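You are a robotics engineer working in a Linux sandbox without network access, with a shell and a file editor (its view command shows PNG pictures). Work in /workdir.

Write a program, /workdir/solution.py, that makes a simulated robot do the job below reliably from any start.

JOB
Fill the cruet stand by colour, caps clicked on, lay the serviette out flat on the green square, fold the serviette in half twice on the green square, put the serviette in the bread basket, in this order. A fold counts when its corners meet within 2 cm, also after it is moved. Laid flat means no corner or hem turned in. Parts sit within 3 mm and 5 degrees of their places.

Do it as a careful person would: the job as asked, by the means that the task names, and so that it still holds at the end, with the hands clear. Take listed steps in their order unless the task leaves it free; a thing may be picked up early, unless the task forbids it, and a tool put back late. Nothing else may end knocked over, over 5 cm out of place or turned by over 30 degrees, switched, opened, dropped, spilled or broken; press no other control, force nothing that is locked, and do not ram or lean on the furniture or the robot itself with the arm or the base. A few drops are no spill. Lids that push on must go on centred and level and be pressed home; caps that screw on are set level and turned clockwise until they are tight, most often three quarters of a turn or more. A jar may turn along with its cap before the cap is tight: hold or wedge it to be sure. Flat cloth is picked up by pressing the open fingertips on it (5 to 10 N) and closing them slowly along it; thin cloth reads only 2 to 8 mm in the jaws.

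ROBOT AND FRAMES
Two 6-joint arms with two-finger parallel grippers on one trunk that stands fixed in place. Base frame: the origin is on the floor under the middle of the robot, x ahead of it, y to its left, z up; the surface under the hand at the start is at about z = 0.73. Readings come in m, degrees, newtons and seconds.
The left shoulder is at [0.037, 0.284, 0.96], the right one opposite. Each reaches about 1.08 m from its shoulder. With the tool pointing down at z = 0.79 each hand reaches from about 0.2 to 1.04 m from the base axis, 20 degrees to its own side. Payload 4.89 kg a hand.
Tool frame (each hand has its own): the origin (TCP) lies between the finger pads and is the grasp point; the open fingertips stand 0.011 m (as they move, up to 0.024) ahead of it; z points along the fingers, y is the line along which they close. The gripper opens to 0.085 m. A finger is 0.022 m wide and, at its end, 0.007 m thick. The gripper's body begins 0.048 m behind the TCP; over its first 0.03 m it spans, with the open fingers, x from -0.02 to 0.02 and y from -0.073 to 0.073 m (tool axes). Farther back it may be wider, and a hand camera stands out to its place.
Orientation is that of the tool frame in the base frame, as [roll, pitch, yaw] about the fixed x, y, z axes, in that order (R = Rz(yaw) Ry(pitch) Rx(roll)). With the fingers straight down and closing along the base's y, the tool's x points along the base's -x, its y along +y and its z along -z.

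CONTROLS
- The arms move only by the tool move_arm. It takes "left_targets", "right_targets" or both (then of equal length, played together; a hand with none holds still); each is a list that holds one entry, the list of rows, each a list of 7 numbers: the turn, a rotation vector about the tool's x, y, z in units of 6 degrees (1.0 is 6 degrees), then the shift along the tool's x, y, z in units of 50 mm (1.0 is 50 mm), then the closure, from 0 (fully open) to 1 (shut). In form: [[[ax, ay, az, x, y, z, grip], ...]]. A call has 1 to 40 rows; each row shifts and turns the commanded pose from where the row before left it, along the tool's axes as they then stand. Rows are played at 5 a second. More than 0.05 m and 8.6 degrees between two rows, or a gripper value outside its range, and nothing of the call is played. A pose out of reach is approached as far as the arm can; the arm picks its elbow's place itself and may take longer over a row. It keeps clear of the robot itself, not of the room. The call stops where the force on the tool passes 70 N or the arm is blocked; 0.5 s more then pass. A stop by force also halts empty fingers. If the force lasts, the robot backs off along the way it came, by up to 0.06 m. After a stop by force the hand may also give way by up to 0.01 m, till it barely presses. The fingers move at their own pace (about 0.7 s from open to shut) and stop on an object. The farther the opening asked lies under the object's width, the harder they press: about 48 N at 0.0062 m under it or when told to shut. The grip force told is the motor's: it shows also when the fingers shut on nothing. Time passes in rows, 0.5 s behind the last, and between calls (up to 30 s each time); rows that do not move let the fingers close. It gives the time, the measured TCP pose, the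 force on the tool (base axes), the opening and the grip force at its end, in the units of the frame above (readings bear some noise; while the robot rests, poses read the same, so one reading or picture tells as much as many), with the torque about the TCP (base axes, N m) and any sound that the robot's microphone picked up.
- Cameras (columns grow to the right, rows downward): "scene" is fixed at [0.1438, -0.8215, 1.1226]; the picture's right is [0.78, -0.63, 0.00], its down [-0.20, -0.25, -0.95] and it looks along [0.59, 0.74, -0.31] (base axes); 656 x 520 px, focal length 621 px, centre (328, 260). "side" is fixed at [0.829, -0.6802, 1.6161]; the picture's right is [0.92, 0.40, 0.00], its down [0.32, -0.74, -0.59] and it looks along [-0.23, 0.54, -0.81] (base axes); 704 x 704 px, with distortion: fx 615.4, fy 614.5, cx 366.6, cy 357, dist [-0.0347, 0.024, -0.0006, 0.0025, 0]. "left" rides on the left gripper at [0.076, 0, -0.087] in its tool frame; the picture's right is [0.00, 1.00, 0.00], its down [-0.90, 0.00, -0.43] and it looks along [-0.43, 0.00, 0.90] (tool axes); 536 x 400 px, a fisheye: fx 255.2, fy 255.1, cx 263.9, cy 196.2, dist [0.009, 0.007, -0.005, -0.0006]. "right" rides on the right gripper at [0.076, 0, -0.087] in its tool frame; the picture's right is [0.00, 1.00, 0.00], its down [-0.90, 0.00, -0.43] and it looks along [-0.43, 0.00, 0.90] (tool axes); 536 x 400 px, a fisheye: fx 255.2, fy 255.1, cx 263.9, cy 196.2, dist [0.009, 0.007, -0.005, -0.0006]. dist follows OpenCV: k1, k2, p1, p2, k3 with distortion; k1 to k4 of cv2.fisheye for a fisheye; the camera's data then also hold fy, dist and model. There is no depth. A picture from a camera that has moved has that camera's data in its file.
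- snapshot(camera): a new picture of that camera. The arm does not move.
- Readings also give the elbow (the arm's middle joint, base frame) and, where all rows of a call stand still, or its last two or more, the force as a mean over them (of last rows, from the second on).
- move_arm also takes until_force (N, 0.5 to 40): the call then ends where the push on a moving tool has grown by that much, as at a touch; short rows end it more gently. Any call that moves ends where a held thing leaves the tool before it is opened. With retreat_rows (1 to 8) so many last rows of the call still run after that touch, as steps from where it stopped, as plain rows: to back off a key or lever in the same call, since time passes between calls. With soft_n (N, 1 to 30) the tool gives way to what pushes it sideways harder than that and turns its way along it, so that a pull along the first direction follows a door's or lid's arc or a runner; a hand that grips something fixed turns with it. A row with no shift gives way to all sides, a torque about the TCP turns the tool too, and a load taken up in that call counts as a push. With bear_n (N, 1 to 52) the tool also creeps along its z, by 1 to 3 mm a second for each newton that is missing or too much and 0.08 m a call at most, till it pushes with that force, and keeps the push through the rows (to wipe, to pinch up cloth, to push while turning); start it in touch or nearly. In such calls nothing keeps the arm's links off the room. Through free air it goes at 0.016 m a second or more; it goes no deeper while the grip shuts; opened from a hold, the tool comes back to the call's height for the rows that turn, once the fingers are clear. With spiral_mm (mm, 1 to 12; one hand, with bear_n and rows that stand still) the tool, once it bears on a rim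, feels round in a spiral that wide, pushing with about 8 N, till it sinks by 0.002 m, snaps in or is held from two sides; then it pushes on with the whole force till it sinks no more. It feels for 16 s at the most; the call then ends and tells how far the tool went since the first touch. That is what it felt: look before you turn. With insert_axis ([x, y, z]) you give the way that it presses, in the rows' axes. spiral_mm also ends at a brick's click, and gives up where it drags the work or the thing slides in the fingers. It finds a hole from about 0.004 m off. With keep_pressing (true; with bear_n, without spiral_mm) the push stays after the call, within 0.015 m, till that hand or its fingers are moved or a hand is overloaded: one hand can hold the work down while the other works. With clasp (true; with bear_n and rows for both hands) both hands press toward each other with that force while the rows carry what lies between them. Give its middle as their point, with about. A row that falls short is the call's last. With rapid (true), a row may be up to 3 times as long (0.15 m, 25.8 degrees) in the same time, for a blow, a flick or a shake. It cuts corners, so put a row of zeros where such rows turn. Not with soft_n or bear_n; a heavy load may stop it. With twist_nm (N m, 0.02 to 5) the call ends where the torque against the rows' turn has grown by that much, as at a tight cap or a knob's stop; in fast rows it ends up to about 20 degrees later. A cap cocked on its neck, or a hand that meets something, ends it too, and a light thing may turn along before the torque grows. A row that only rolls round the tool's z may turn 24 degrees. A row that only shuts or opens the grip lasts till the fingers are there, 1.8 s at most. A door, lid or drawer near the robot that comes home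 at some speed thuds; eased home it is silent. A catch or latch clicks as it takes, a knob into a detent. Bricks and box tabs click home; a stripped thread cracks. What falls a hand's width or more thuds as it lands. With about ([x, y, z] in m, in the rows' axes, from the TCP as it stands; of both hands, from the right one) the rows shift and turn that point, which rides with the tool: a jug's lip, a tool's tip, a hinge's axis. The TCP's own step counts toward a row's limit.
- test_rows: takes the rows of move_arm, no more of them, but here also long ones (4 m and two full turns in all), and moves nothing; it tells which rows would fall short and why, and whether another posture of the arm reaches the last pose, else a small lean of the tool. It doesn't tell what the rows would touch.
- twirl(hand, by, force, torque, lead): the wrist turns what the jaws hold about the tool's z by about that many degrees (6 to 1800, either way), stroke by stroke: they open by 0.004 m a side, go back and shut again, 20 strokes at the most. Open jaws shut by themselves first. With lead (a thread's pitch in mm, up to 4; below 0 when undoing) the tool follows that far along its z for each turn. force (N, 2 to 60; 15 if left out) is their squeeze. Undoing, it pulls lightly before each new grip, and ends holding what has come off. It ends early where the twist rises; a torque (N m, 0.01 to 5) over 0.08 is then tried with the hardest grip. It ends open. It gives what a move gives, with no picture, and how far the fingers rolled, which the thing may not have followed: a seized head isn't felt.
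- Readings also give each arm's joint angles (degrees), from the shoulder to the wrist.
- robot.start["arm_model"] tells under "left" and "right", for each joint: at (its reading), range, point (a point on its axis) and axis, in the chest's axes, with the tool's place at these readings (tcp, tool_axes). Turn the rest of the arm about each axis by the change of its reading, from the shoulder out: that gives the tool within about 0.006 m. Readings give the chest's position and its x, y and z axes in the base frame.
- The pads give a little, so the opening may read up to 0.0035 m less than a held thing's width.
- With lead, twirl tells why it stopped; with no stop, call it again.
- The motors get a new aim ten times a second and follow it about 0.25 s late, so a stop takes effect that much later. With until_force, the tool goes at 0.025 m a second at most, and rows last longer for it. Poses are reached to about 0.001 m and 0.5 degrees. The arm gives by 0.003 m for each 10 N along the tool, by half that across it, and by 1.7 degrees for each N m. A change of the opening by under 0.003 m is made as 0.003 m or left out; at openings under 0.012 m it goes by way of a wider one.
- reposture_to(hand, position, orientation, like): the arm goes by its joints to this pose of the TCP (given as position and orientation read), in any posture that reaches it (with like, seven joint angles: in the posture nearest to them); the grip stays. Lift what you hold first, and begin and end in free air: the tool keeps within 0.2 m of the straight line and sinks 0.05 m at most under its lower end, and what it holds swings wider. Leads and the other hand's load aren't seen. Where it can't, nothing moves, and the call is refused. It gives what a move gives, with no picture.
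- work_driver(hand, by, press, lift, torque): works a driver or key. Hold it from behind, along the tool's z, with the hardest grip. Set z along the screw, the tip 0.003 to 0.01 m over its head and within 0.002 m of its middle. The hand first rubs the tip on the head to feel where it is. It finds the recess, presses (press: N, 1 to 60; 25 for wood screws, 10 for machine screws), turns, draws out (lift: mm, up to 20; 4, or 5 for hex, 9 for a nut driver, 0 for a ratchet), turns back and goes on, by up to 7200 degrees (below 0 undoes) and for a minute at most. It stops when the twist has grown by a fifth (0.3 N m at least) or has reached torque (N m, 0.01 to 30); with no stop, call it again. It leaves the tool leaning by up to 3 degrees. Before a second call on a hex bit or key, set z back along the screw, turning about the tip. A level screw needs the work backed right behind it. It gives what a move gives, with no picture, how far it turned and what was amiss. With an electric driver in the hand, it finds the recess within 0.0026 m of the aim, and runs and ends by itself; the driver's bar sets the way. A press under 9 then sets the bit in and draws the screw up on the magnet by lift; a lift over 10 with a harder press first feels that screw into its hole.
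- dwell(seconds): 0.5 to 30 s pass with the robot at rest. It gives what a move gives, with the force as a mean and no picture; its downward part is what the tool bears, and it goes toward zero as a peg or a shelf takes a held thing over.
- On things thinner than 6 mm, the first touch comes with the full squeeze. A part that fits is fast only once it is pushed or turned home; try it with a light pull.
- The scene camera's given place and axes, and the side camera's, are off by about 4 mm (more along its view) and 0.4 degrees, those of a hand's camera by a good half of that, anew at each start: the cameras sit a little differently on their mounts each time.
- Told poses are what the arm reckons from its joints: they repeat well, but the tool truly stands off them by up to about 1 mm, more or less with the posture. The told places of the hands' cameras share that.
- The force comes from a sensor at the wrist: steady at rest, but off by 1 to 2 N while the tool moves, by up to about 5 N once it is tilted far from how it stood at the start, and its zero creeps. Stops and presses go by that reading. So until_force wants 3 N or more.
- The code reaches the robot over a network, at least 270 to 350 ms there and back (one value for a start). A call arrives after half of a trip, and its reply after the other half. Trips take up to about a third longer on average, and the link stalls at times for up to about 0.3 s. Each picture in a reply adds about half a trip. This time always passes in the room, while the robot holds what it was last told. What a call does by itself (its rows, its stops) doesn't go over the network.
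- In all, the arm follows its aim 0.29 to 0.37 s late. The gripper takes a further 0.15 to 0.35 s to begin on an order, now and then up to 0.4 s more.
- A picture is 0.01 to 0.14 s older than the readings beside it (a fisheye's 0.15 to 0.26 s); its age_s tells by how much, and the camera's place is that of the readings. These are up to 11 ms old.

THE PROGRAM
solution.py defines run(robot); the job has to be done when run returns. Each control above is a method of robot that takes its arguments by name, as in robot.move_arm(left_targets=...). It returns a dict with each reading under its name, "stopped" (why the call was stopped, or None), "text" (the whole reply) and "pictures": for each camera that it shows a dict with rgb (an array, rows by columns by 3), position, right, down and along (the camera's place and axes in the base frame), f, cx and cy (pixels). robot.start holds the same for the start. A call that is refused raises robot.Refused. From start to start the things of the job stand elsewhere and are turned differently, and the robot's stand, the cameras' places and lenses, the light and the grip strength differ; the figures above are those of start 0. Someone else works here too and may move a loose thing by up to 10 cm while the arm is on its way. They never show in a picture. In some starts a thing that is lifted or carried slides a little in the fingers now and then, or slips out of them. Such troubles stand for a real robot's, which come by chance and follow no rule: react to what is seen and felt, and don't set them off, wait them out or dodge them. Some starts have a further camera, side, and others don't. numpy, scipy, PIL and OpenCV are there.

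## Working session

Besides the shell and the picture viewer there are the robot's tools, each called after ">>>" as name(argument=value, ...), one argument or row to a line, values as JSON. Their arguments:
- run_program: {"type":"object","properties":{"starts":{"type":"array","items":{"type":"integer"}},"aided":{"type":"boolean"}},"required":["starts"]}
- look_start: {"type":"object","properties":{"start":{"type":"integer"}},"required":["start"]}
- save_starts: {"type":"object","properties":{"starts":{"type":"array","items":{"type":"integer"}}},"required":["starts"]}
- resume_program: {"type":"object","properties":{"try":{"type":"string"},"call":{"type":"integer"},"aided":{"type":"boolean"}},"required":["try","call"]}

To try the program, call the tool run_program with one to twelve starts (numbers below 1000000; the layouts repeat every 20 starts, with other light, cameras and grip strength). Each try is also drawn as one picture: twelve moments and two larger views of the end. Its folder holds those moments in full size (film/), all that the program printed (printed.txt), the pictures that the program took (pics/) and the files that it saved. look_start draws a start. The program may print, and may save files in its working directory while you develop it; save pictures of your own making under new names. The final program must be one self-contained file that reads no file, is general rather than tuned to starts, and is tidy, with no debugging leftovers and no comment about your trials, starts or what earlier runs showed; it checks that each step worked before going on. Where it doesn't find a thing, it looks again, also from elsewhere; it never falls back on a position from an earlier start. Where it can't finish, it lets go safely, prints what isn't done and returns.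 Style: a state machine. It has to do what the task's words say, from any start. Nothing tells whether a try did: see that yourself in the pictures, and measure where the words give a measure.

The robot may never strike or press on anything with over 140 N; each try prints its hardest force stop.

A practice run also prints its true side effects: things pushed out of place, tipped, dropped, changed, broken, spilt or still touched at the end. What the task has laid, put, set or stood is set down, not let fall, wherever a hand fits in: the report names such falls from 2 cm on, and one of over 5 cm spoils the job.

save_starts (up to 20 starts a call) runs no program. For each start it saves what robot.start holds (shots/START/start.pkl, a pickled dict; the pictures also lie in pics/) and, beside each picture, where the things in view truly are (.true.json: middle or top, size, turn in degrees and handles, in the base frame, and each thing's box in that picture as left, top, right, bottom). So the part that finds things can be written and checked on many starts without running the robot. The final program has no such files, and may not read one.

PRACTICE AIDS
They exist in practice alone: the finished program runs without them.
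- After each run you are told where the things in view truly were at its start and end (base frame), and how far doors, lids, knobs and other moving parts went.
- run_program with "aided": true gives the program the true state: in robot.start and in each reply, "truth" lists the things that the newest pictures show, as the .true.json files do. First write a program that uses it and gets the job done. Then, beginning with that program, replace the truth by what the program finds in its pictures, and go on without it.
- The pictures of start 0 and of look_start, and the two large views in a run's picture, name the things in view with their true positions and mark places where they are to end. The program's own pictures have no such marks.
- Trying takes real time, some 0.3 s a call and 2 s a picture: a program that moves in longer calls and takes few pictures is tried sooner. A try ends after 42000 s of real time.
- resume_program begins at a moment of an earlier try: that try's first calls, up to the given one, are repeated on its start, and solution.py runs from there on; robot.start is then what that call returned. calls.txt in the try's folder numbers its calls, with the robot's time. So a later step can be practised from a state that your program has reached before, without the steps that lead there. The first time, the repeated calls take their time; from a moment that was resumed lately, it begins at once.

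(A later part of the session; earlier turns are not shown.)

View /tmp/a.png

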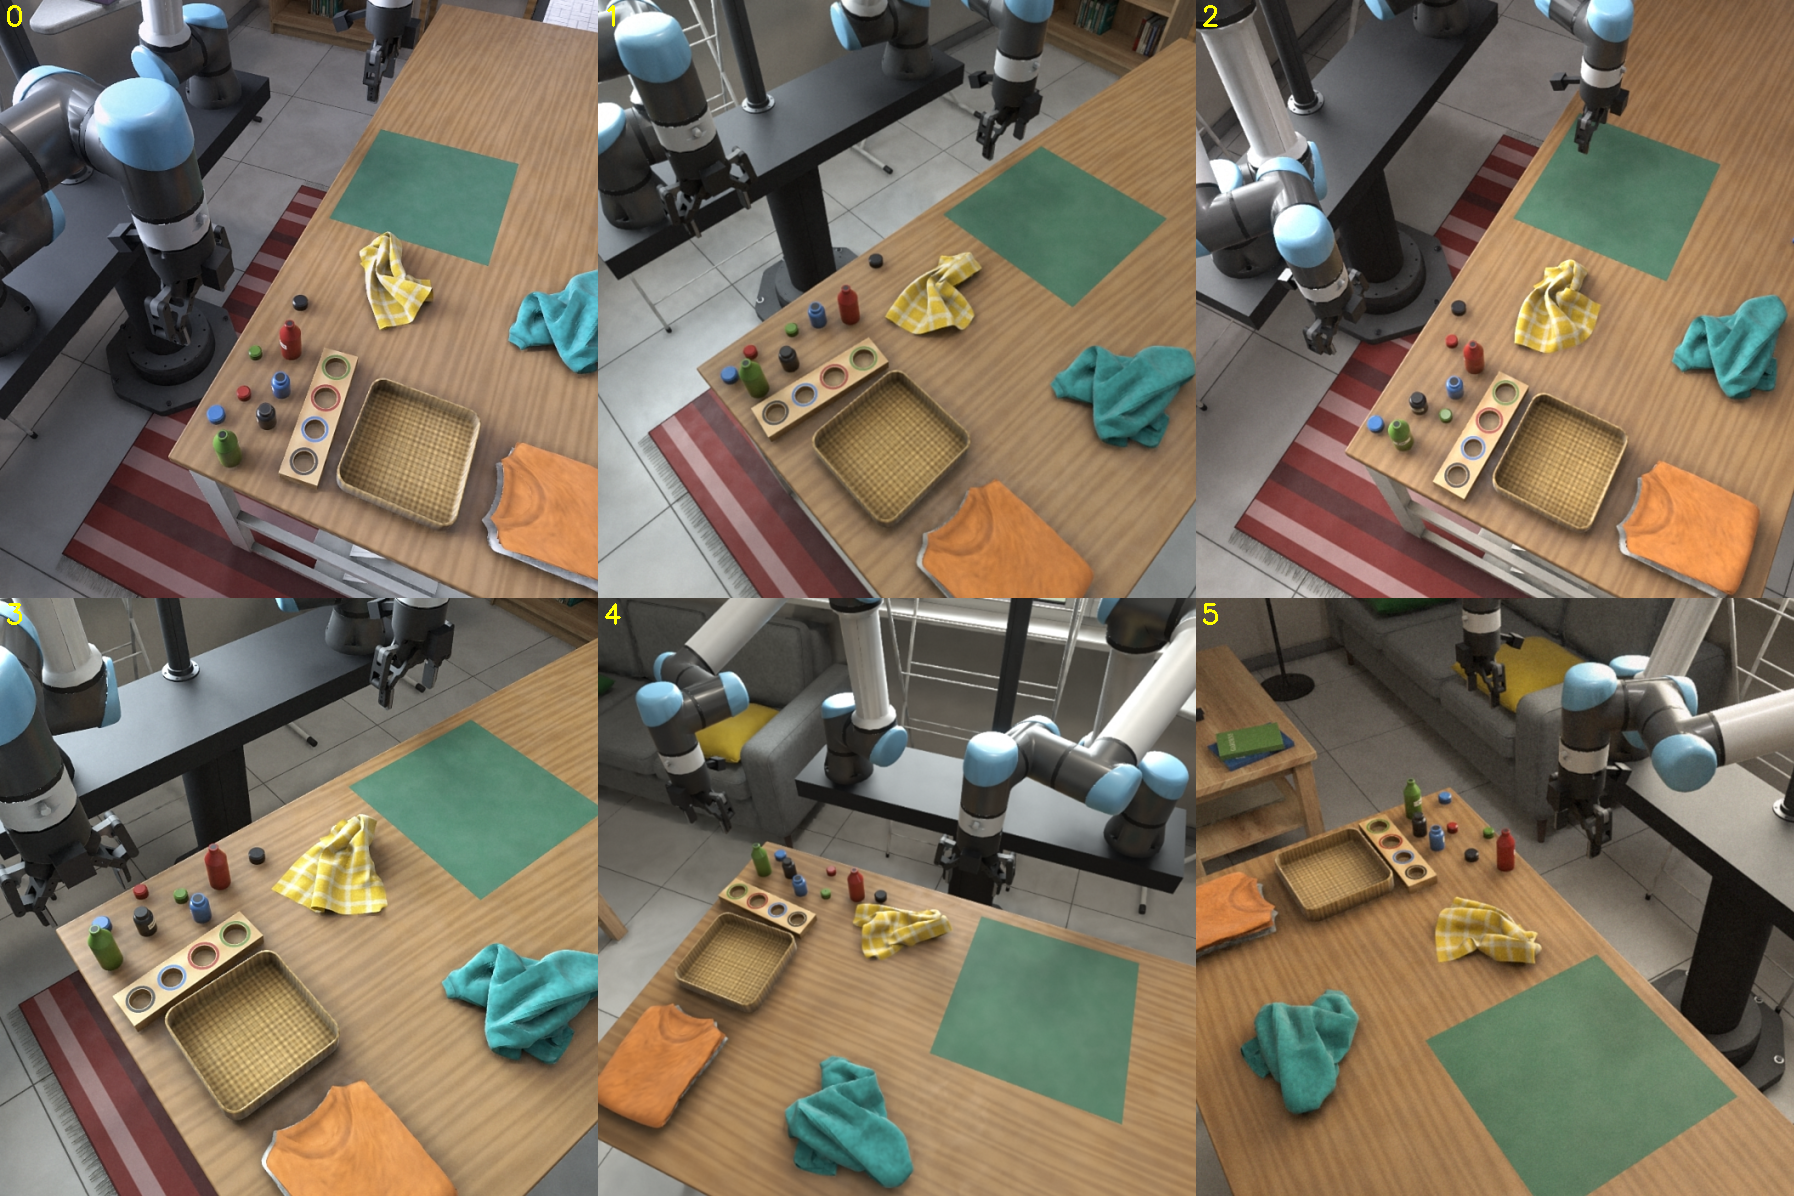

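View /tmp/c.png

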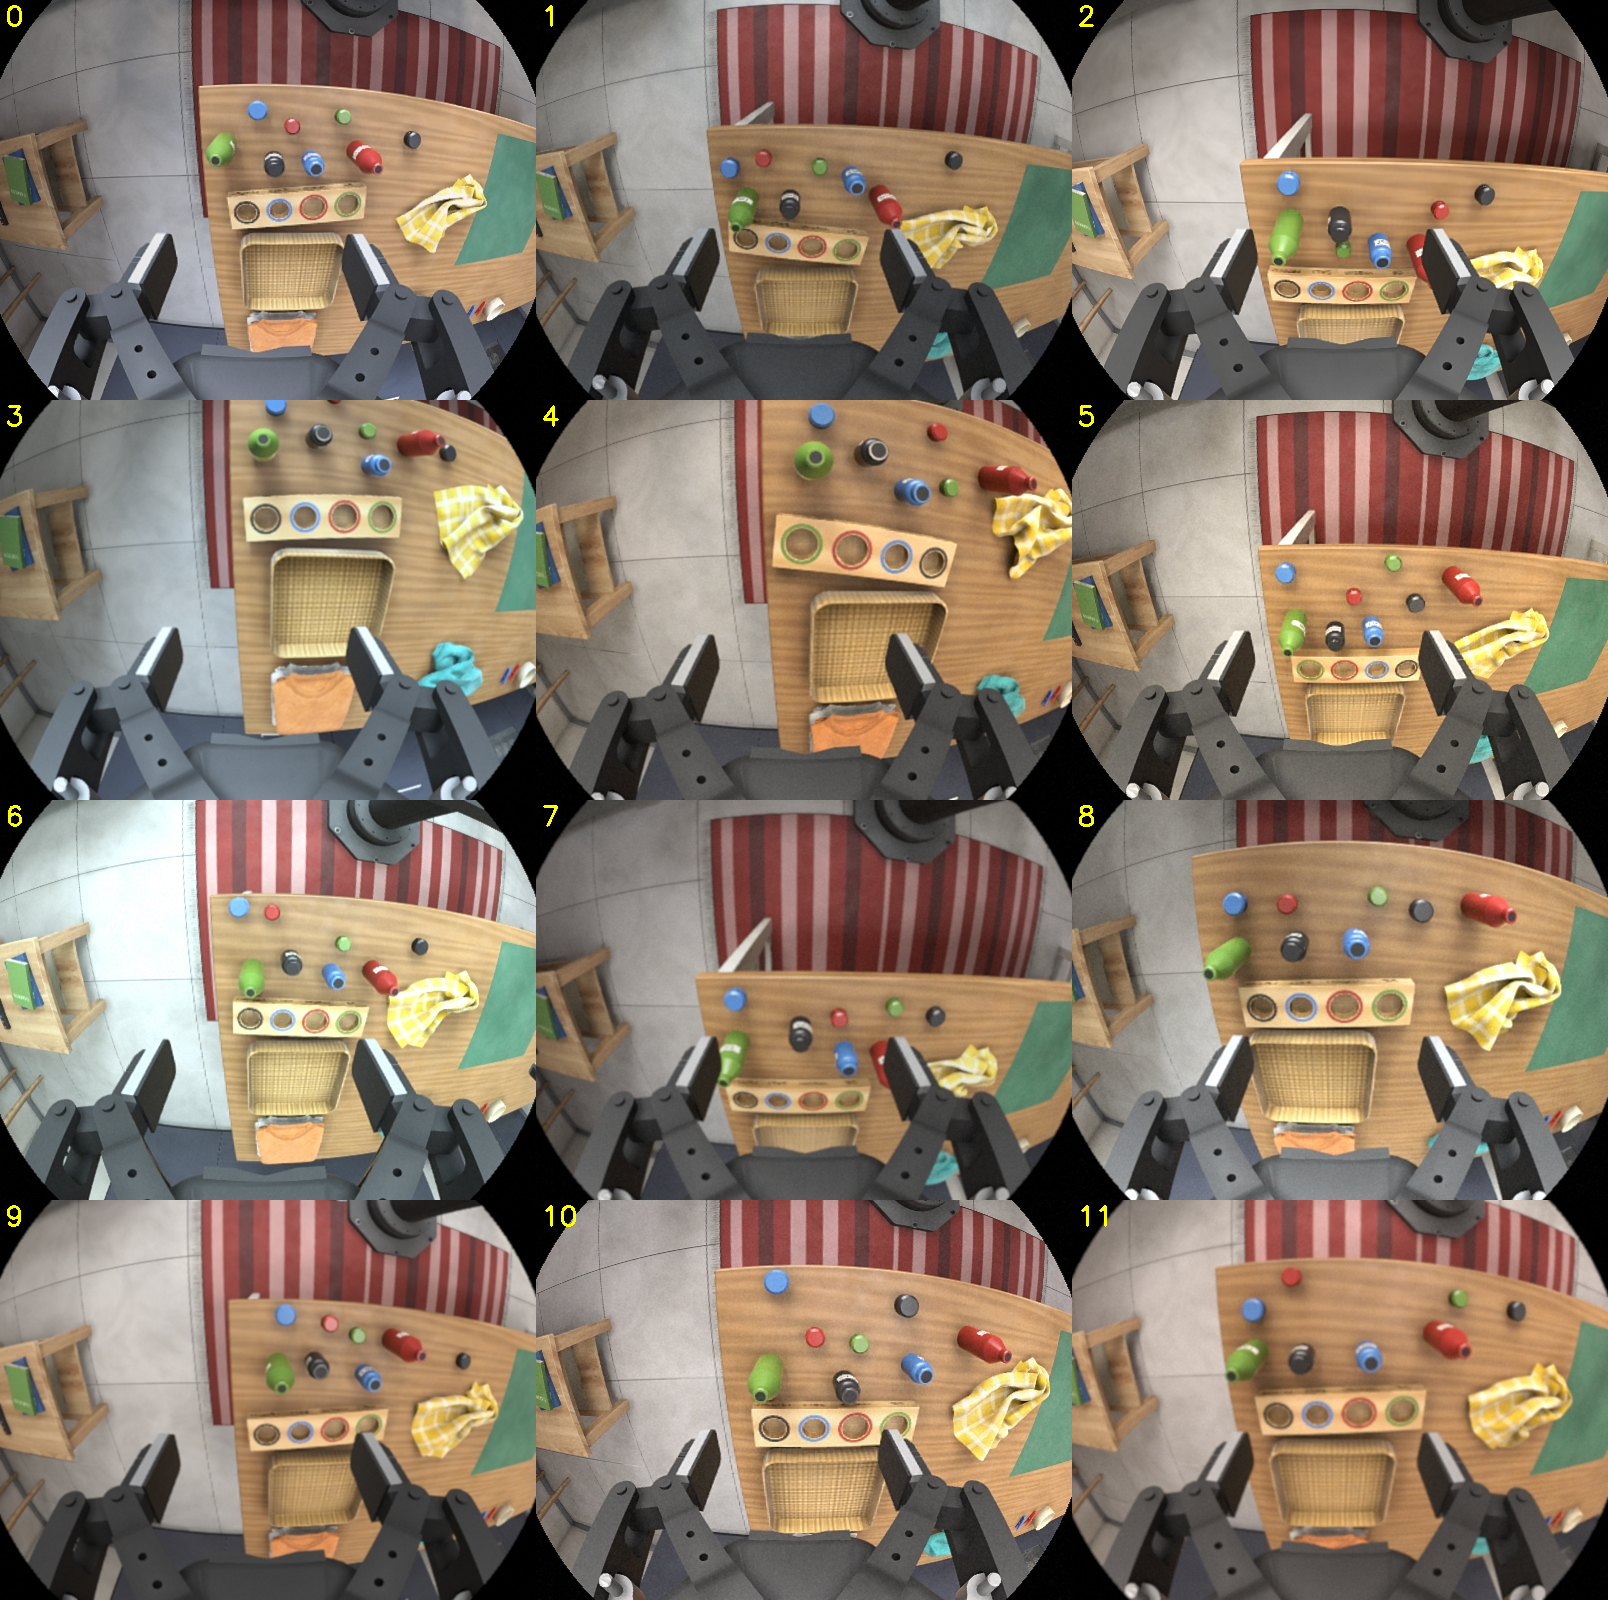

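View /tmp/d.png

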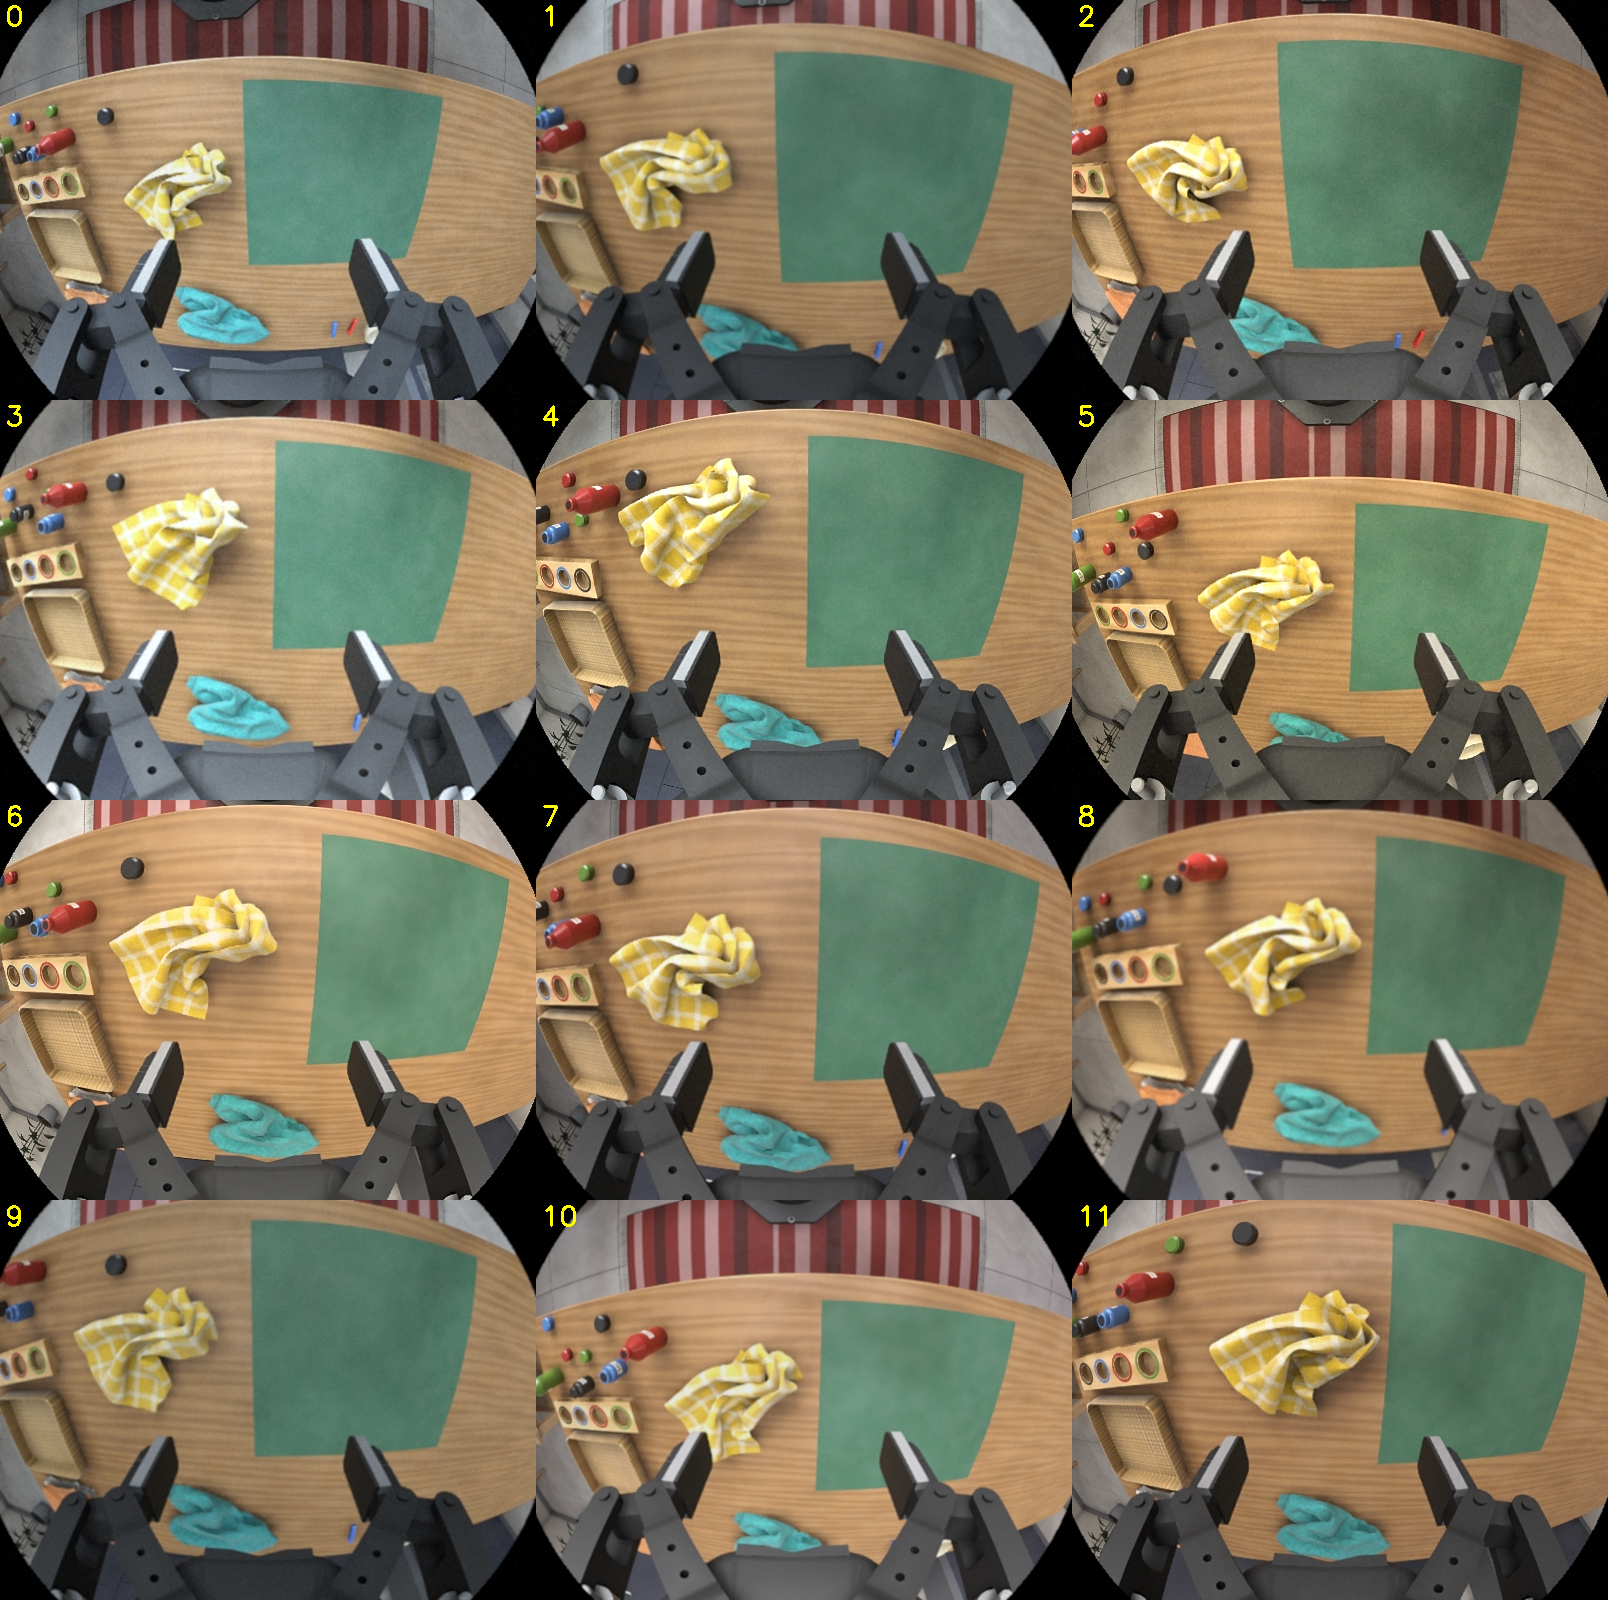

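```bash
cd /workdir; mkdir -p dev; cat > dev/cam.py <<'E'
import numpy as np, cv2, json, glob, pickle
def project(p,P):
    P=np.asarray(P,float); d=P-np.asarray(p['position'])
    x=d@np.asarray(p['right']); y=d@np.asarray(p['down']); z=d@np.asarray(p['along'])
    fx=p['f']; fy=p.get('fy',fx); m=p.get('model')
    if m=='fisheye':
        k=p['dist']; r=np.hypot(x,y); th=np.arctan2(r,z); t2=th*th
        s=th*(1+t2*(k[0]+t2*(k[1]+t2*(k[2]+t2*k[3]))))/np.maximum(r,1e-12)
        u,v=x*s,y*s
    else:
        u,v=x/z,y/z
        if m=='radial':
            k1,k2,p1,p2,k3=p['dist']; r2=u*u+v*v; g=1+r2*(k1+r2*(k2+r2*k3))
            u,v=u*g+2*p1*u*v+p2*(r2+2*u*u), v*g+p1*(r2+2*v*v)+2*p2*u*v
    return np.stack([fx*u+p['cx'],fy*v+p['cy']],-1)
def ortho(p,c,half,res,z):
    n=int(2*half/res); a=(np.arange(n)-(n-1)/2)*res
    X,Y=np.meshgrid(c[0]+a,c[1]+a,indexing='ij')
    uv=project(p,np.stack([X,Y,np.full_like(X,z)],-1)).astype(np.float32)
    return cv2.remap(p['rgb'],uv[...,0],uv[...,1],cv2.INTER_CUBIC)
def truth(s):
    T={}
    for f in glob.glob(f'shots/{s}/pics/*.true.json'):
        for t in json.load(open(f))['things']: T[t['name']]=t
    return T
def start(s): return pickle.load(open(f'shots/{s}/start.pkl','rb'))
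def grid(ims,cols):
    h=max(i.shape[0] for i in ims); w=max(i.shape[1] for i in ims)
    ims=[cv2.copyMakeBorder(i,0,h-i.shape[0],0,w-i.shape[1],0) for i in ims]
    while len(ims)%cols: ims.append(np.zeros_like(ims[0]))
    return np.vstack([np.hstack(ims[i:i+cols]) for i in range(0,len(ims),cols)])
def loadpic(f):
    p=json.load(open(f[:-4]+'.json')); p['rgb']=cv2.imread(f)[:,:,::-1].copy(); return p
E
cat > /tmp/s.py <<'E'
import sys; sys.path.insert(0,'dev')
from cam import *
ims=[]
for s in range(20):
    d=start(s); t=truth(s)['serviette']; c=t['centre']
    im=ortho(d['pictures']['left'],c,0.16,0.001,0.735)[:,:,::-1].copy()
    for i,k in enumerate(t['own_corners']):
        q=(int((k[1]-c[1])*1000+160),int((k[0]-c[0])*1000+160))
        cv2.circle(im,q,4,(255,0,0),1); cv2.putText(im,f'{i}:{int((k[2]-.73)*1000)}',q,0,0.4,(0,0,200),1)
    cv2.putText(im,str(s),(5,25),0,0.9,(0,255,255),2); ims.append(im)
cv2.imwrite('/tmp/a.png',grid(ims,5))
E
python3 /tmp/s.py
```

```text
(no output)
```

View /tmp/a.png

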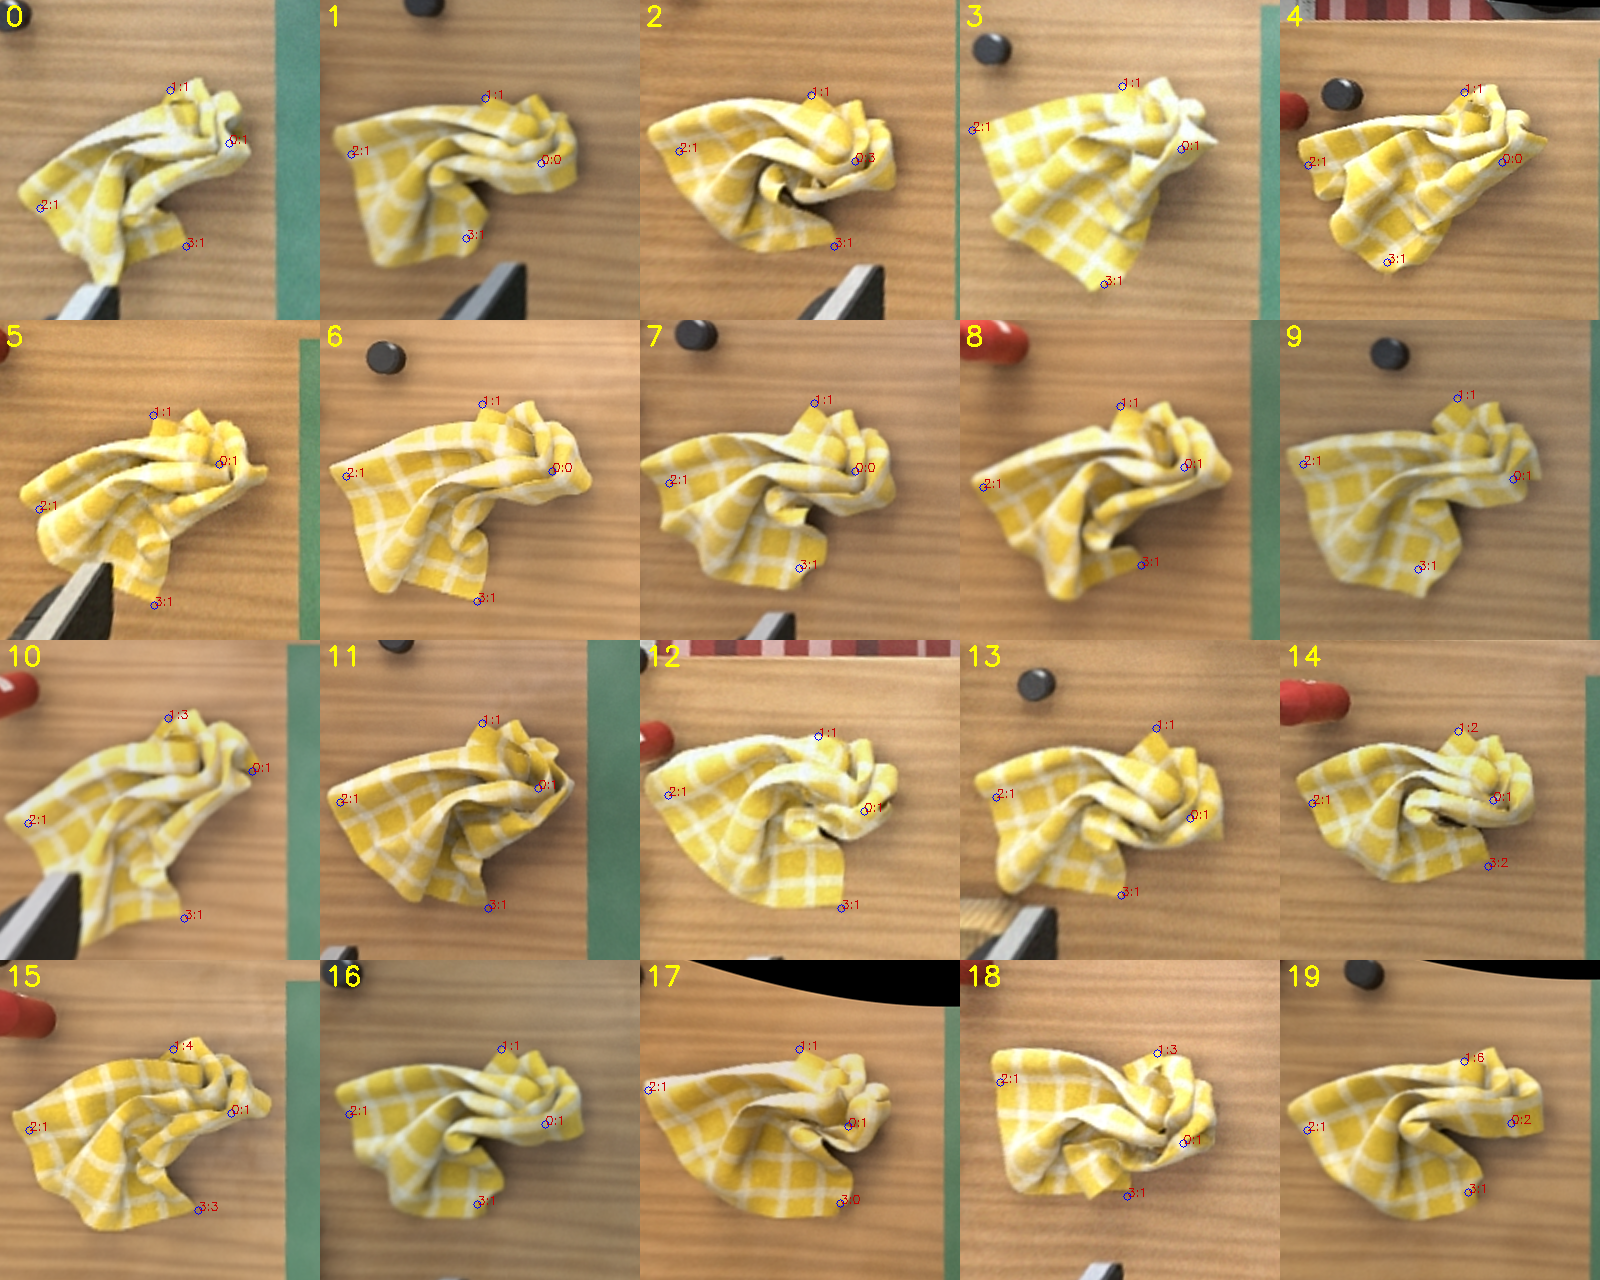

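```bash
cd /workdir; cat > dev/base.py <<'E'
import time, pickle
import numpy as np, cv2
from scipy.spatial.transform import Rotation as Rot

TABLE=0.73
def down(yaw=0.0, lean=0.0):
    return (Rot.from_euler('z',yaw,degrees=True)*Rot.from_euler('y',180+lean,degrees=True)).as_matrix()
def tip(w):
    return 0.024-0.0569+np.sqrt(0.05715**2-(w/2-0.0052)**2)
def clo(w): return float(np.clip(1-w/0.085,0,1))
class Bot:
    def __init__(s,robot):
        s.r=robot; s.last=robot.start; s.n=0
        s.grip={h:(1.0 if robot.start[h+'_grip_force']>5 else clo(robot.start[h+'_grip_width'])) for h in('left','right')}
        s.truth={}; s.note(robot.start)
    def note(s,rep):
        for t in rep.get('truth') or []: s.truth[t['name']]=t
    def pose(s,h):
        return np.array(s.last[h+'_position']),Rot.from_euler('xyz',s.last[h+'_orientation'],degrees=True).as_matrix()
    def rows(s,h,way):
        p,R=s.pose(h); out=[]
        for q,Q,g in way:
            out.append([*(Rot.from_matrix(R.T@Q).as_rotvec(degrees=True)/6),*(R.T@(q-p)/0.05),g]); p,R=q,Q
        return [[float(x) for x in r] for r in out]
    def call(s,name,**k):
        t=time.time(); c=s.last['clock']
        rep=getattr(s.r,name)(**k); s.n+=1
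        if 'left_position' in rep: s.last=rep
        s.note(rep)
        print(f"#{s.n} {name} real {time.time()-t:.1f} sim {s.last['clock']-c:.2f} stop={rep['stopped']} pics={list(rep.get('pictures') or [])}",
              *[f"{h[0]}: {s.last[h+'_position']} F{s.last[h+'_ft_force']} w{s.last[h+'_grip_width']} gf{s.last[h+'_grip_force']}" for h in('left','right')],flush=True)
        return rep
    def go(s,step=0.04,turn=8.0,nmin=1,**k):
        legs={h:k.pop(h) for h in('left','right') if h in k}
        legs={h:(v if isinstance(v,list) else [v]) for h,v in legs.items()}
        cur={h:(*s.pose(h),s.grip[h]) for h in legs}; way={h:[] for h in legs}
        for i in range(max(len(v) for v in legs.values())):
            tgt={}; n=nmin
            for h,v in legs.items():
                l=v[min(i,len(v)-1)]; l=tuple(l)+(None,)*(3-len(l))
                p,R,g=cur[h]
                q=p if l[0] is None else np.array(l[0],float); Q=R if l[1] is None else l[1]; G=g if l[2] is None else l[2]
                tgt[h]=(q,Q,G)
                n=max(n,int(np.ceil(np.linalg.norm(q-p)/step)),int(np.ceil(np.degrees(Rot.from_matrix(R.T@Q).magnitude())/turn)))
            for h in legs:
                p,R,g=cur[h]; q,Q,G=tgt[h]; rv=Rot.from_matrix(R.T@Q).as_rotvec()
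                way[h]+=[(p+(q-p)*j/n,R@Rot.from_rotvec(rv*j/n).as_matrix(),g+(G-g)*j/n) for j in range(1,n+1)]
            cur=tgt
        N=len(next(iter(way.values())))
        for i in range(0,N,40):
            rep=s.call('move_arm',**{h+'_targets':[s.rows(h,w[i:i+40])] for h,w in way.items()},**k)
            for h,w in way.items(): s.grip[h]=w[i:i+40][-1][2]
            if rep['stopped']: break
        return rep
    def snap(s,c):
        return s.call('snapshot',camera=c)['pictures'][c]
E
cat > dev/e1.py <<'E'
def run(robot):
    b=Bot(robot); print(robot.start.keys()); print([m for m in dir(robot) if not m.startswith('_')])
    c=np.array(b.truth['serviette']['own_corners'][3]); cen=np.array(b.truth['serviette']['centre'])
    r=b.go(left=([cen[0]+0.03,cen[1],0.88],down(),clo(0.035)))
    print(r['text']); print(r.keys())
    b.snap('left'); print(b.last['text'])
    d=cen-c; d[2]=0; d/=np.linalg.norm(d); g=c+0.02*d
    b.go(left=([g[0],g[1],TABLE+0.024+0.012],))
    r=b.go(left=([g[0],g[1],TABLE+0.020],),step=0.003,until_force=5); print(r['text'])
    r=b.go(left=(None,None,1.0),nmin=8,bear_n=7); print(r['text'])
    r=b.go(left=([g[0],g[1],0.85],)); print(r['text'])
    b.snap('left')
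    r=b.go(left=([0.65,0.15,1.22],),right=([0.65,-0.25,1.0],down(90,-50))); print(r['text']); print(b.truth['serviette'])
    for c in('left','right','scene','side'): b.snap(c)
    r=b.call('dwell',seconds=2); print(r['text'])
    r=b.call('test_rows',left_targets=[[[0,0,0,0,0,-6,1]]]); print(r)
E
cat dev/base.py dev/e1.py > solution.py
```

```text
(no output)
```

>>> run_program(
  starts=[0],
  aided=true,
)

```text
start 0: the program ran to its end; ended at 21 s after 14 calls; force stops 0; side effects: cr serviette is still touched; picture: runs/002_start0/film.png
truly, at the start (base frame, m): cruet stand middle [0.687, -0.315, 0.742], turned -85.0 degrees; oil cruet middle [0.572, -0.446, 0.78], turned 171.0 degrees; vinegar cruet middle [0.581, -0.212, 0.78], turned -50.0 degrees; salt cruet middle [0.6, -0.296, 0.757], turned -78.0 degrees; pepper cruet middle [0.602, -0.362, 0.757], turned -83.0 degrees; oil cap middle [0.52, -0.246, 0.739], turned -112.0 degrees; vinegar cap middle [0.54, -0.332, 0.739], turned -131.0 degrees; salt cap middle [0.514, -0.39, 0.739], turned 83.0 degrees; pepper cap middle [0.551, -0.1, 0.739], turned 47.0 degrees; serviette middle [0.697, 0.045, 0.748], its own corners [[0.68, 0.114, 0.731], [0.627, 0.055, 0.731], [0.745, -0.075, 0.731], [0.783, 0.071, 0.731]], 28% lying open; green square top [0.7, 0.35, 0.73], turned -90.0 degrees; basket top [0.853, -0.32, 0.734], turned -90.0 degrees
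truly, at the end (base frame, m): cruet stand middle [0.687, -0.315, 0.742], turned -85.0 degrees; oil cruet middle [0.572, -0.446, 0.78], turned 171.0 degrees; vinegar cruet middle [0.581, -0.212, 0.78], turned -50.0 degrees; salt cruet middle [0.6, -0.296, 0.757], turned -78.0 degrees; pepper cruet middle [0.602, -0.362, 0.757], turned -83.0 degrees; oil cap middle [0.52, -0.246, 0.739], turned -112.0 degrees; vinegar cap middle [0.54, -0.332, 0.739], turned -131.0 degrees; salt cap middle [0.514, -0.39, 0.739], turned 83.0 degrees; pepper cap middle [0.551, -0.1, 0.739], turned 47.0 degrees; serviette middle [0.645, 0.147, 1.003], its own corners [[0.585, 0.1, 0.96], [0.634, 0.151, 0.815], [0.667, 0.196, 0.925], [0.656, 0.161, 1.191]], 14% lying open; green square top [0.7, 0.35, 0.73], turned -90.0 degrees; basket top [0.853, -0.32, 0.734], turned -90.0 degrees; bread basket middle [0.853, -0.32, 0.75], turned -90.0 degrees
 0.0, 0.0], [0.0, 1.0, 0.0], [0.0, 0.0, 1.0]]
#14 test_rows real 3.0 sim 0.00 stop=None pics=[] l: [0.6499, 0.148, 1.2206] F[0.4, -0.2, -0.3] w0.0016 gf47.7 r: [0.6499, -0.2499, 0.9998] F[2.6, -1.3, 0.5] w0.0852 gf0.0
{'stopped': None, 'text': 'left hand would fall short: row 1 (row 1: joint 3 at its end (1 is at the shoulder); short by 0.184 m and 0.0 degrees; no clear posture reaches the last pose from here)', 'left hand would fall short': 'row 1 (row 1: joint 3 at its end (1 is at the shoulder); short by 0.184 m and 0.0 degrees; no clear posture reaches the last pose from here)', 'truth': [{'name': 'cruet stand', 'centre': [0.687, -0.315, 0.742], 'size': [0.256, 0.068, 0.024], 'yaw': -85.0, 'tilt': 0, 'foot_top_z': [0.73, 0.754]}, {'name': 'oil cruet', 'centre': [0.572, -0.446, 0.78], 'size': [0.04, 0.04, 0.1], 'yaw': 171.0, 'tilt': 0, 'foot_top_z':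 [0.73, 0.83]}, {'name': 'vinegar cruet', 'centre': [0.581, -0.212, 0.78], 'size': [0.04, 0.04, 0.1], 'yaw': -50.0, 'tilt': 0, 'foot_top_z': [0.73, 0.83]}, {'name': 'salt cruet', 'centre': [0.6, -0.296, 0.757], 'size': [0.034, 0.034, 0.055], 'yaw': -78.0, 'tilt': 0, 'foot_top_z': [0.73, 0.785]}, {'name': 'pepper cruet', 'centre': [0.602, -0.362, 0.757], 'size': [0.034, 0.034, 0.055], 'yaw': -83.0, 'tilt': 0, 'foot_top_z': [0.73, 0.785]}, {'name': 'oil cap', 'centre': [0.52, -0.246, 0.739], 'size': [0.026, 0.026, 0.018], 'yaw': -112.0, 'tilt': 0, 'foot_top_z': [0.73, 0.748]}, {'name': 'vinegar cap', 'centre': [0.54, -0.332, 0.739], 'size': [0.026, 0.026, 0.018], 'yaw': -131.0, 'tilt': 0, 'foot_top_z': [0.73, 0.748]}, {'name': 'salt cap', 'centre': [0.514, -0.39, 0.739], 'size': [0.032, 0.032, 0.018], 'yaw': 83.0, 'tilt': 0, 'foot_top_z': [0.73, 0.748]}, {'name': 'pepper cap', 'centre': [0.551, -0.1, 0.739], 'size': [0.032, 0.032, 0.018], 'yaw': 47.0, 'tilt': 0, 'foot_top_z': [0.73, 0.748]}, {'name': 'serviette', 'centre': [0.645, 0.146, 1.003], 'corners': [[0.701, 0.075, 0.908], [0.679, 0.194, 0.953], [0.576, 0.208, 0.933], [0.584, 0.101, 0.96]], 'top_z': 1.2, 'own_corners': [[0.584, 0.101, 0.96], [0.634, 0.152, 0.815], [0.67, 0.194, 0.924], [0.657, 0.161, 1.191]], 'lies_open': 0.14}, {'name': 'green square', 'top': [0.7, 0.35, 0.73], 'size': [0.38, 0.38], 'yaw': -90.0}, {'name': 'basket', 'top': [0.853, -0.32, 0.734], 'size': [0.202, 0.192], 'yaw': -90.0}, {'name': 'bread basket', 'centre': [0.853, -0.32, 0.75], 'size': [0.21, 0.2, 0.04], 'yaw': -90.0, 'tilt': 0, 'foot_top_z': [0.73, 0.77]}], 'pictures': {}}
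```

```bash
cd /workdir; ls -R runs/002_start0; cut -c1-330 runs/002_start0/printed.txt | grep -v -E "^(right_|chest|left_elbow|left_joint)" | head -120; cat runs/002_start0/calls.txt | cut -c1-200
```

```text
runs/002_start0:
calls.txt
film
film.png
pics
printed.txt
solution.py

runs/002_start0/film:
00_0s.png
01_0s.png
02_7s.png
03_7s.png
04_7s.png
05_15s.png
06_15s.png
07_17s.png
08_17s.png
09_17s.png
10_21s.png
11_21s.png

runs/002_start0/pics:
000_left.json
000_left.png
000_right.json
000_right.png
000_scene.json
000_scene.png
000_side.json
000_side.png
002_left.json
002_left.png
008_left.json
008_left.png
011_left.json
011_left.png
012_right.json
012_right.png
013_scene.json
013_scene.png
014_side.json
014_side.png
dict_keys(['stopped', 'text', 'clock', 'left_position', 'left_orientation', 'left_ft_force', 'left_wrist_torque', 'left_grip_width', 'left_grip_force', 'left_joint angles', 'left_elbow', 'right_position', 'right_orientation', 'right_ft_force', 'right_wrist_torque', 'right_grip_width', 'right_grip_force', 'right_joint angles', 'r
['Refused', 'start']
#1 move_arm real 8.0 sim 2.60 stop=None pics=[] l: [0.7267, 0.0445, 0.8794] F[0.1, -0.2, 0.0] w0.0352 gf0.1 r: [0.5436, -0.382, 1.0734] F[0.6, -0.5, -0.6] w0.0852 gf0.1
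clock: 2.6
left_position: [0.7267, 0.0445, 0.8794]
left_orientation: [180.0, -0.2, -180.0]
left_ft_force: [0.1, -0.2, 0.0]
left_wrist_torque: [0.02, 0.02, 0.0]
left_grip_width: 0.0352
left_grip_force: 0.1
left joints allow a turn about the tool's z of: [190.0, -150.0]
dict_keys(['stopped', 'text', 'clock', 'left_position', 'left_orientation', 'left_ft_force', 'left_wrist_torque', 'left_grip_width', 'left_grip_force', 'left_joint angles', 'left_elbow', 'right_position', 'right_orientation', 'right_ft_force', 'right_wrist_torque', 'right_grip_width', 'right_grip_force', 'right_joint angles', 'r
#2 snapshot real 2.6 sim 0.00 stop=None pics=['left'] l: [0.7267, 0.0445, 0.8794] F[0.1, -0.2, 0.0] w0.0352 gf0.1 r: [0.5436, -0.382, 1.0734] F[0.6, -0.5, -0.6] w0.0852 gf0.1
clock: 2.6
left_position: [0.7267, 0.0445, 0.8794]
left_orientation: [180.0, -0.2, -180.0]
left_ft_force: [0.1, -0.2, 0.0]
left_wrist_torque: [0.02, 0.02, 0.0]
left_grip_width: 0.0352
left_grip_force: 0.1
left joints allow a turn about the tool's z of: [190.0, -150.0]
#3 move_arm real 8.1 sim 2.10 stop=None pics=[] l: [0.764, 0.0659, 0.7669] F[0.1, -0.4, 0.5] w0.0352 gf0.0 r: [0.5435, -0.3818, 1.0736] F[0.7, -0.4, 0.5] w0.0852 gf0.1
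#4 move_arm real 20.7 sim 2.20 stop=stopped in row 6 (left hand): the force on the tool changed by as much as was asked; the commanded pose now lies on the row's line, as far along as the tool got pics=[] l: [0.765, 0.0651, 0.7545] F[-0.1, 0.2, 1.5] w0.0352 gf0.0 r: [0.5436, -0.3818, 1.0735] F[0.7, -0.6, 0.6] w0.0852 gf0.1
clock: 6.9
left_position: [0.765, 0.0651, 0.7545]
left_orientation: [180.0, -0.1, -180.0]
left_ft_force: [-0.1, 0.2, 1.5]
left_wrist_torque: [-0.02, 0.0, 0.0]
left_grip_width: 0.0352
left_grip_force: 0.0
left joints allow a turn about the tool's z of: [190.0, -150.0]
stopped in row 6 (left hand): the force on the tool changed by as much as was asked; the commanded pose now lies on the row's line, as far along as the tool got
#5 move_arm real 35.9 sim 3.10 stop=None pics=[] l: [0.7642, 0.0652, 0.7553] F[0.6, -1.5, 6.7] w0.0016 gf47.6 r: [0.5434, -0.3818, 1.0736] F[0.7, -0.4, 0.2] w0.0852 gf0.0
clock: 10.0
left_position: [0.7642, 0.0652, 0.7553]
left_orientation: [-179.7, 0.2, 180.0]
left_ft_force: [0.6, -1.5, 6.7]
left_mean force: [0.19, -1.3, 7.36]
left_wrist_torque: [0.01, 0.0, 0.03]
left_grip_width: 0.0016
left_grip_force: 47.6
left joints allow a turn about the tool's z of: [190.0, -150.0]
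#6 move_arm real 18.1 sim 1.50 stop=None pics=[] l: [0.7643, 0.0651, 0.8474] F[-0.2, -0.3, -0.5] w0.0016 gf48.0 r: [0.5437, -0.3817, 1.0734] F[0.7, -0.1, -0.1] w0.0852 gf0.0
clock: 11.5
left_position: [0.7643, 0.0651, 0.8474]
left_orientation: [-179.8, 0.0, 180.0]
left_ft_force: [-0.2, -0.3, -0.5]
left_wrist_torque: [0.03, -0.04, 0.01]
left_grip_width: 0.0016
left_grip_force: 48.0
left joints allow a turn about the tool's z of: [190.0, -150.0]
#7 snapshot real 4.5 sim 0.00 stop=None pics=['left'] l: [0.7643, 0.0651, 0.8474] F[-0.2, -0.3, -0.5] w0.0016 gf48.0 r: [0.5437, -0.3817, 1.0734] F[0.7, -0.1, -0.1] w0.0852 gf0.0
#8 move_arm real 38.5 sim 4.00 stop=None pics=[] l: [0.6496, 0.149, 1.2209] F[0.4, -0.4, -0.6] w0.0016 gf47.9 r: [0.6501, -0.2494, 0.9997] F[2.8, -1.6, 0.4] w0.0852 gf0.0
clock: 15.5
left_position: [0.6496, 0.149, 1.2209]
left_orientation: [180.0, -0.1, 180.0]
left_ft_force: [0.4, -0.4, -0.6]
left_wrist_torque: [0.04, 0.06, 0.02]
left_grip_width: 0.0016
left_grip_force: 47.9
left joints allow a turn about the tool's z of: [180.0, -160.0]
right joints allow a turn about the tool's z of: [280.0, -60.0]
{'name': 'serviette', 'centre': [0.645, 0.149, 1.004], 'corners': [[0.75, 0.134, 0.931], [0.604, 0.226, 0.934], [0.565, 0.124, 0.96], [0.65, 0.077, 0.881]], 'top_z': 1.2, 'own_corners': [[0.565, 0.124, 0.96], [0.622, 0.133, 0.82], [0.75, 0.134, 0.931], [0.657, 0.162, 1.19]], 'lies_open': 0.13}
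#9 snapshot real 5.3 sim 0.00 stop=None pics=['left'] l: [0.6496, 0.149, 1.2209] F[0.4, -0.4, -0.6] w0.0016 gf47.9 r: [0.6501, -0.2494, 0.9997] F[2.8, -1.6, 0.4] w0.0852 gf0.0
#10 snapshot real 6.4 sim 0.00 stop=None pics=['right'] l: [0.6496, 0.149, 1.2209] F[0.4, -0.4, -0.6] w0.0016 gf47.9 r: [0.6501, -0.2494, 0.9997] F[2.8, -1.6, 0.4] w0.0852 gf0.0
#11 snapshot real 5.3 sim 0.00 stop=None pics=['scene'] l: [0.6496, 0.149, 1.2209] F[0.4, -0.4, -0.6] w0.0016 gf47.9 r: [0.6501, -0.2494, 0.9997] F[2.8, -1.6, 0.4] w0.0852 gf0.0
#12 snapshot real 5.7 sim 0.00 stop=None pics=['side'] l: [0.6496, 0.149, 1.2209] F[0.4, -0.4, -0.6] w0.0016 gf47.9 r: [0.6501, -0.2494, 0.9997] F[2.8, -1.6, 0.4] w0.0852 gf0.0
#13 dwell real 25.4 sim 4.60 stop=None pics=[] l: [0.6499, 0.148, 1.2206] F[0.4, -0.2, -0.3] w0.0016 gf47.7 r: [0.6499, -0.2499, 0.9998] F[2.6, -1.3, 0.5] w0.0852 gf0.0
clock: 20.1
left_position: [0.6499, 0.148, 1.2206]
left_orientation: [180.0, -0.1, 180.0]
left_ft_force: [0.4, -0.2, -0.3]
left_mean force: [0.23, -0.14, -0.26]
left_wrist_torque: [0.02, 0.05, 0.02]
left_grip_width: 0.0016
left_grip_force: 47.7
#14 test_rows real 3.0 sim 0.00 stop=None pics=[] l: [0.6499, 0.148, 1.2206] F[0.4, -0.2, -0.3] w0.0016 gf47.7 r: [0.6499, -0.2499, 0.9998] F[2.6, -1.3, 0.5] w0.0852 gf0.0
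{'stopped': None, 'text': 'left hand would fall short: row 1 (row 1: joint 3 at its end (1 is at the shoulder); short by 0.184 m and 0.0 degrees; no clear posture reaches the last pose from here)', 'left hand would fall short': 'row 1 (row 1: joint 3 at its end (1 is at the shoulder); short by 0.184 m and 0.0 degrees; no clear p
1 2.6 s move_arm
2 2.9 s snapshot
3 4.7 s move_arm
4 6.9 s move_arm
5 10.0 s move_arm
6 11.5 s move_arm
7 11.8 s snapshot
8 15.5 s move_arm
9 15.8 s snapshot
10 16.2 s snapshot
11 16.7 s snapshot
12 17.1 s snapshot
13 20.1 s dwell
14 20.4 s test_rows
```

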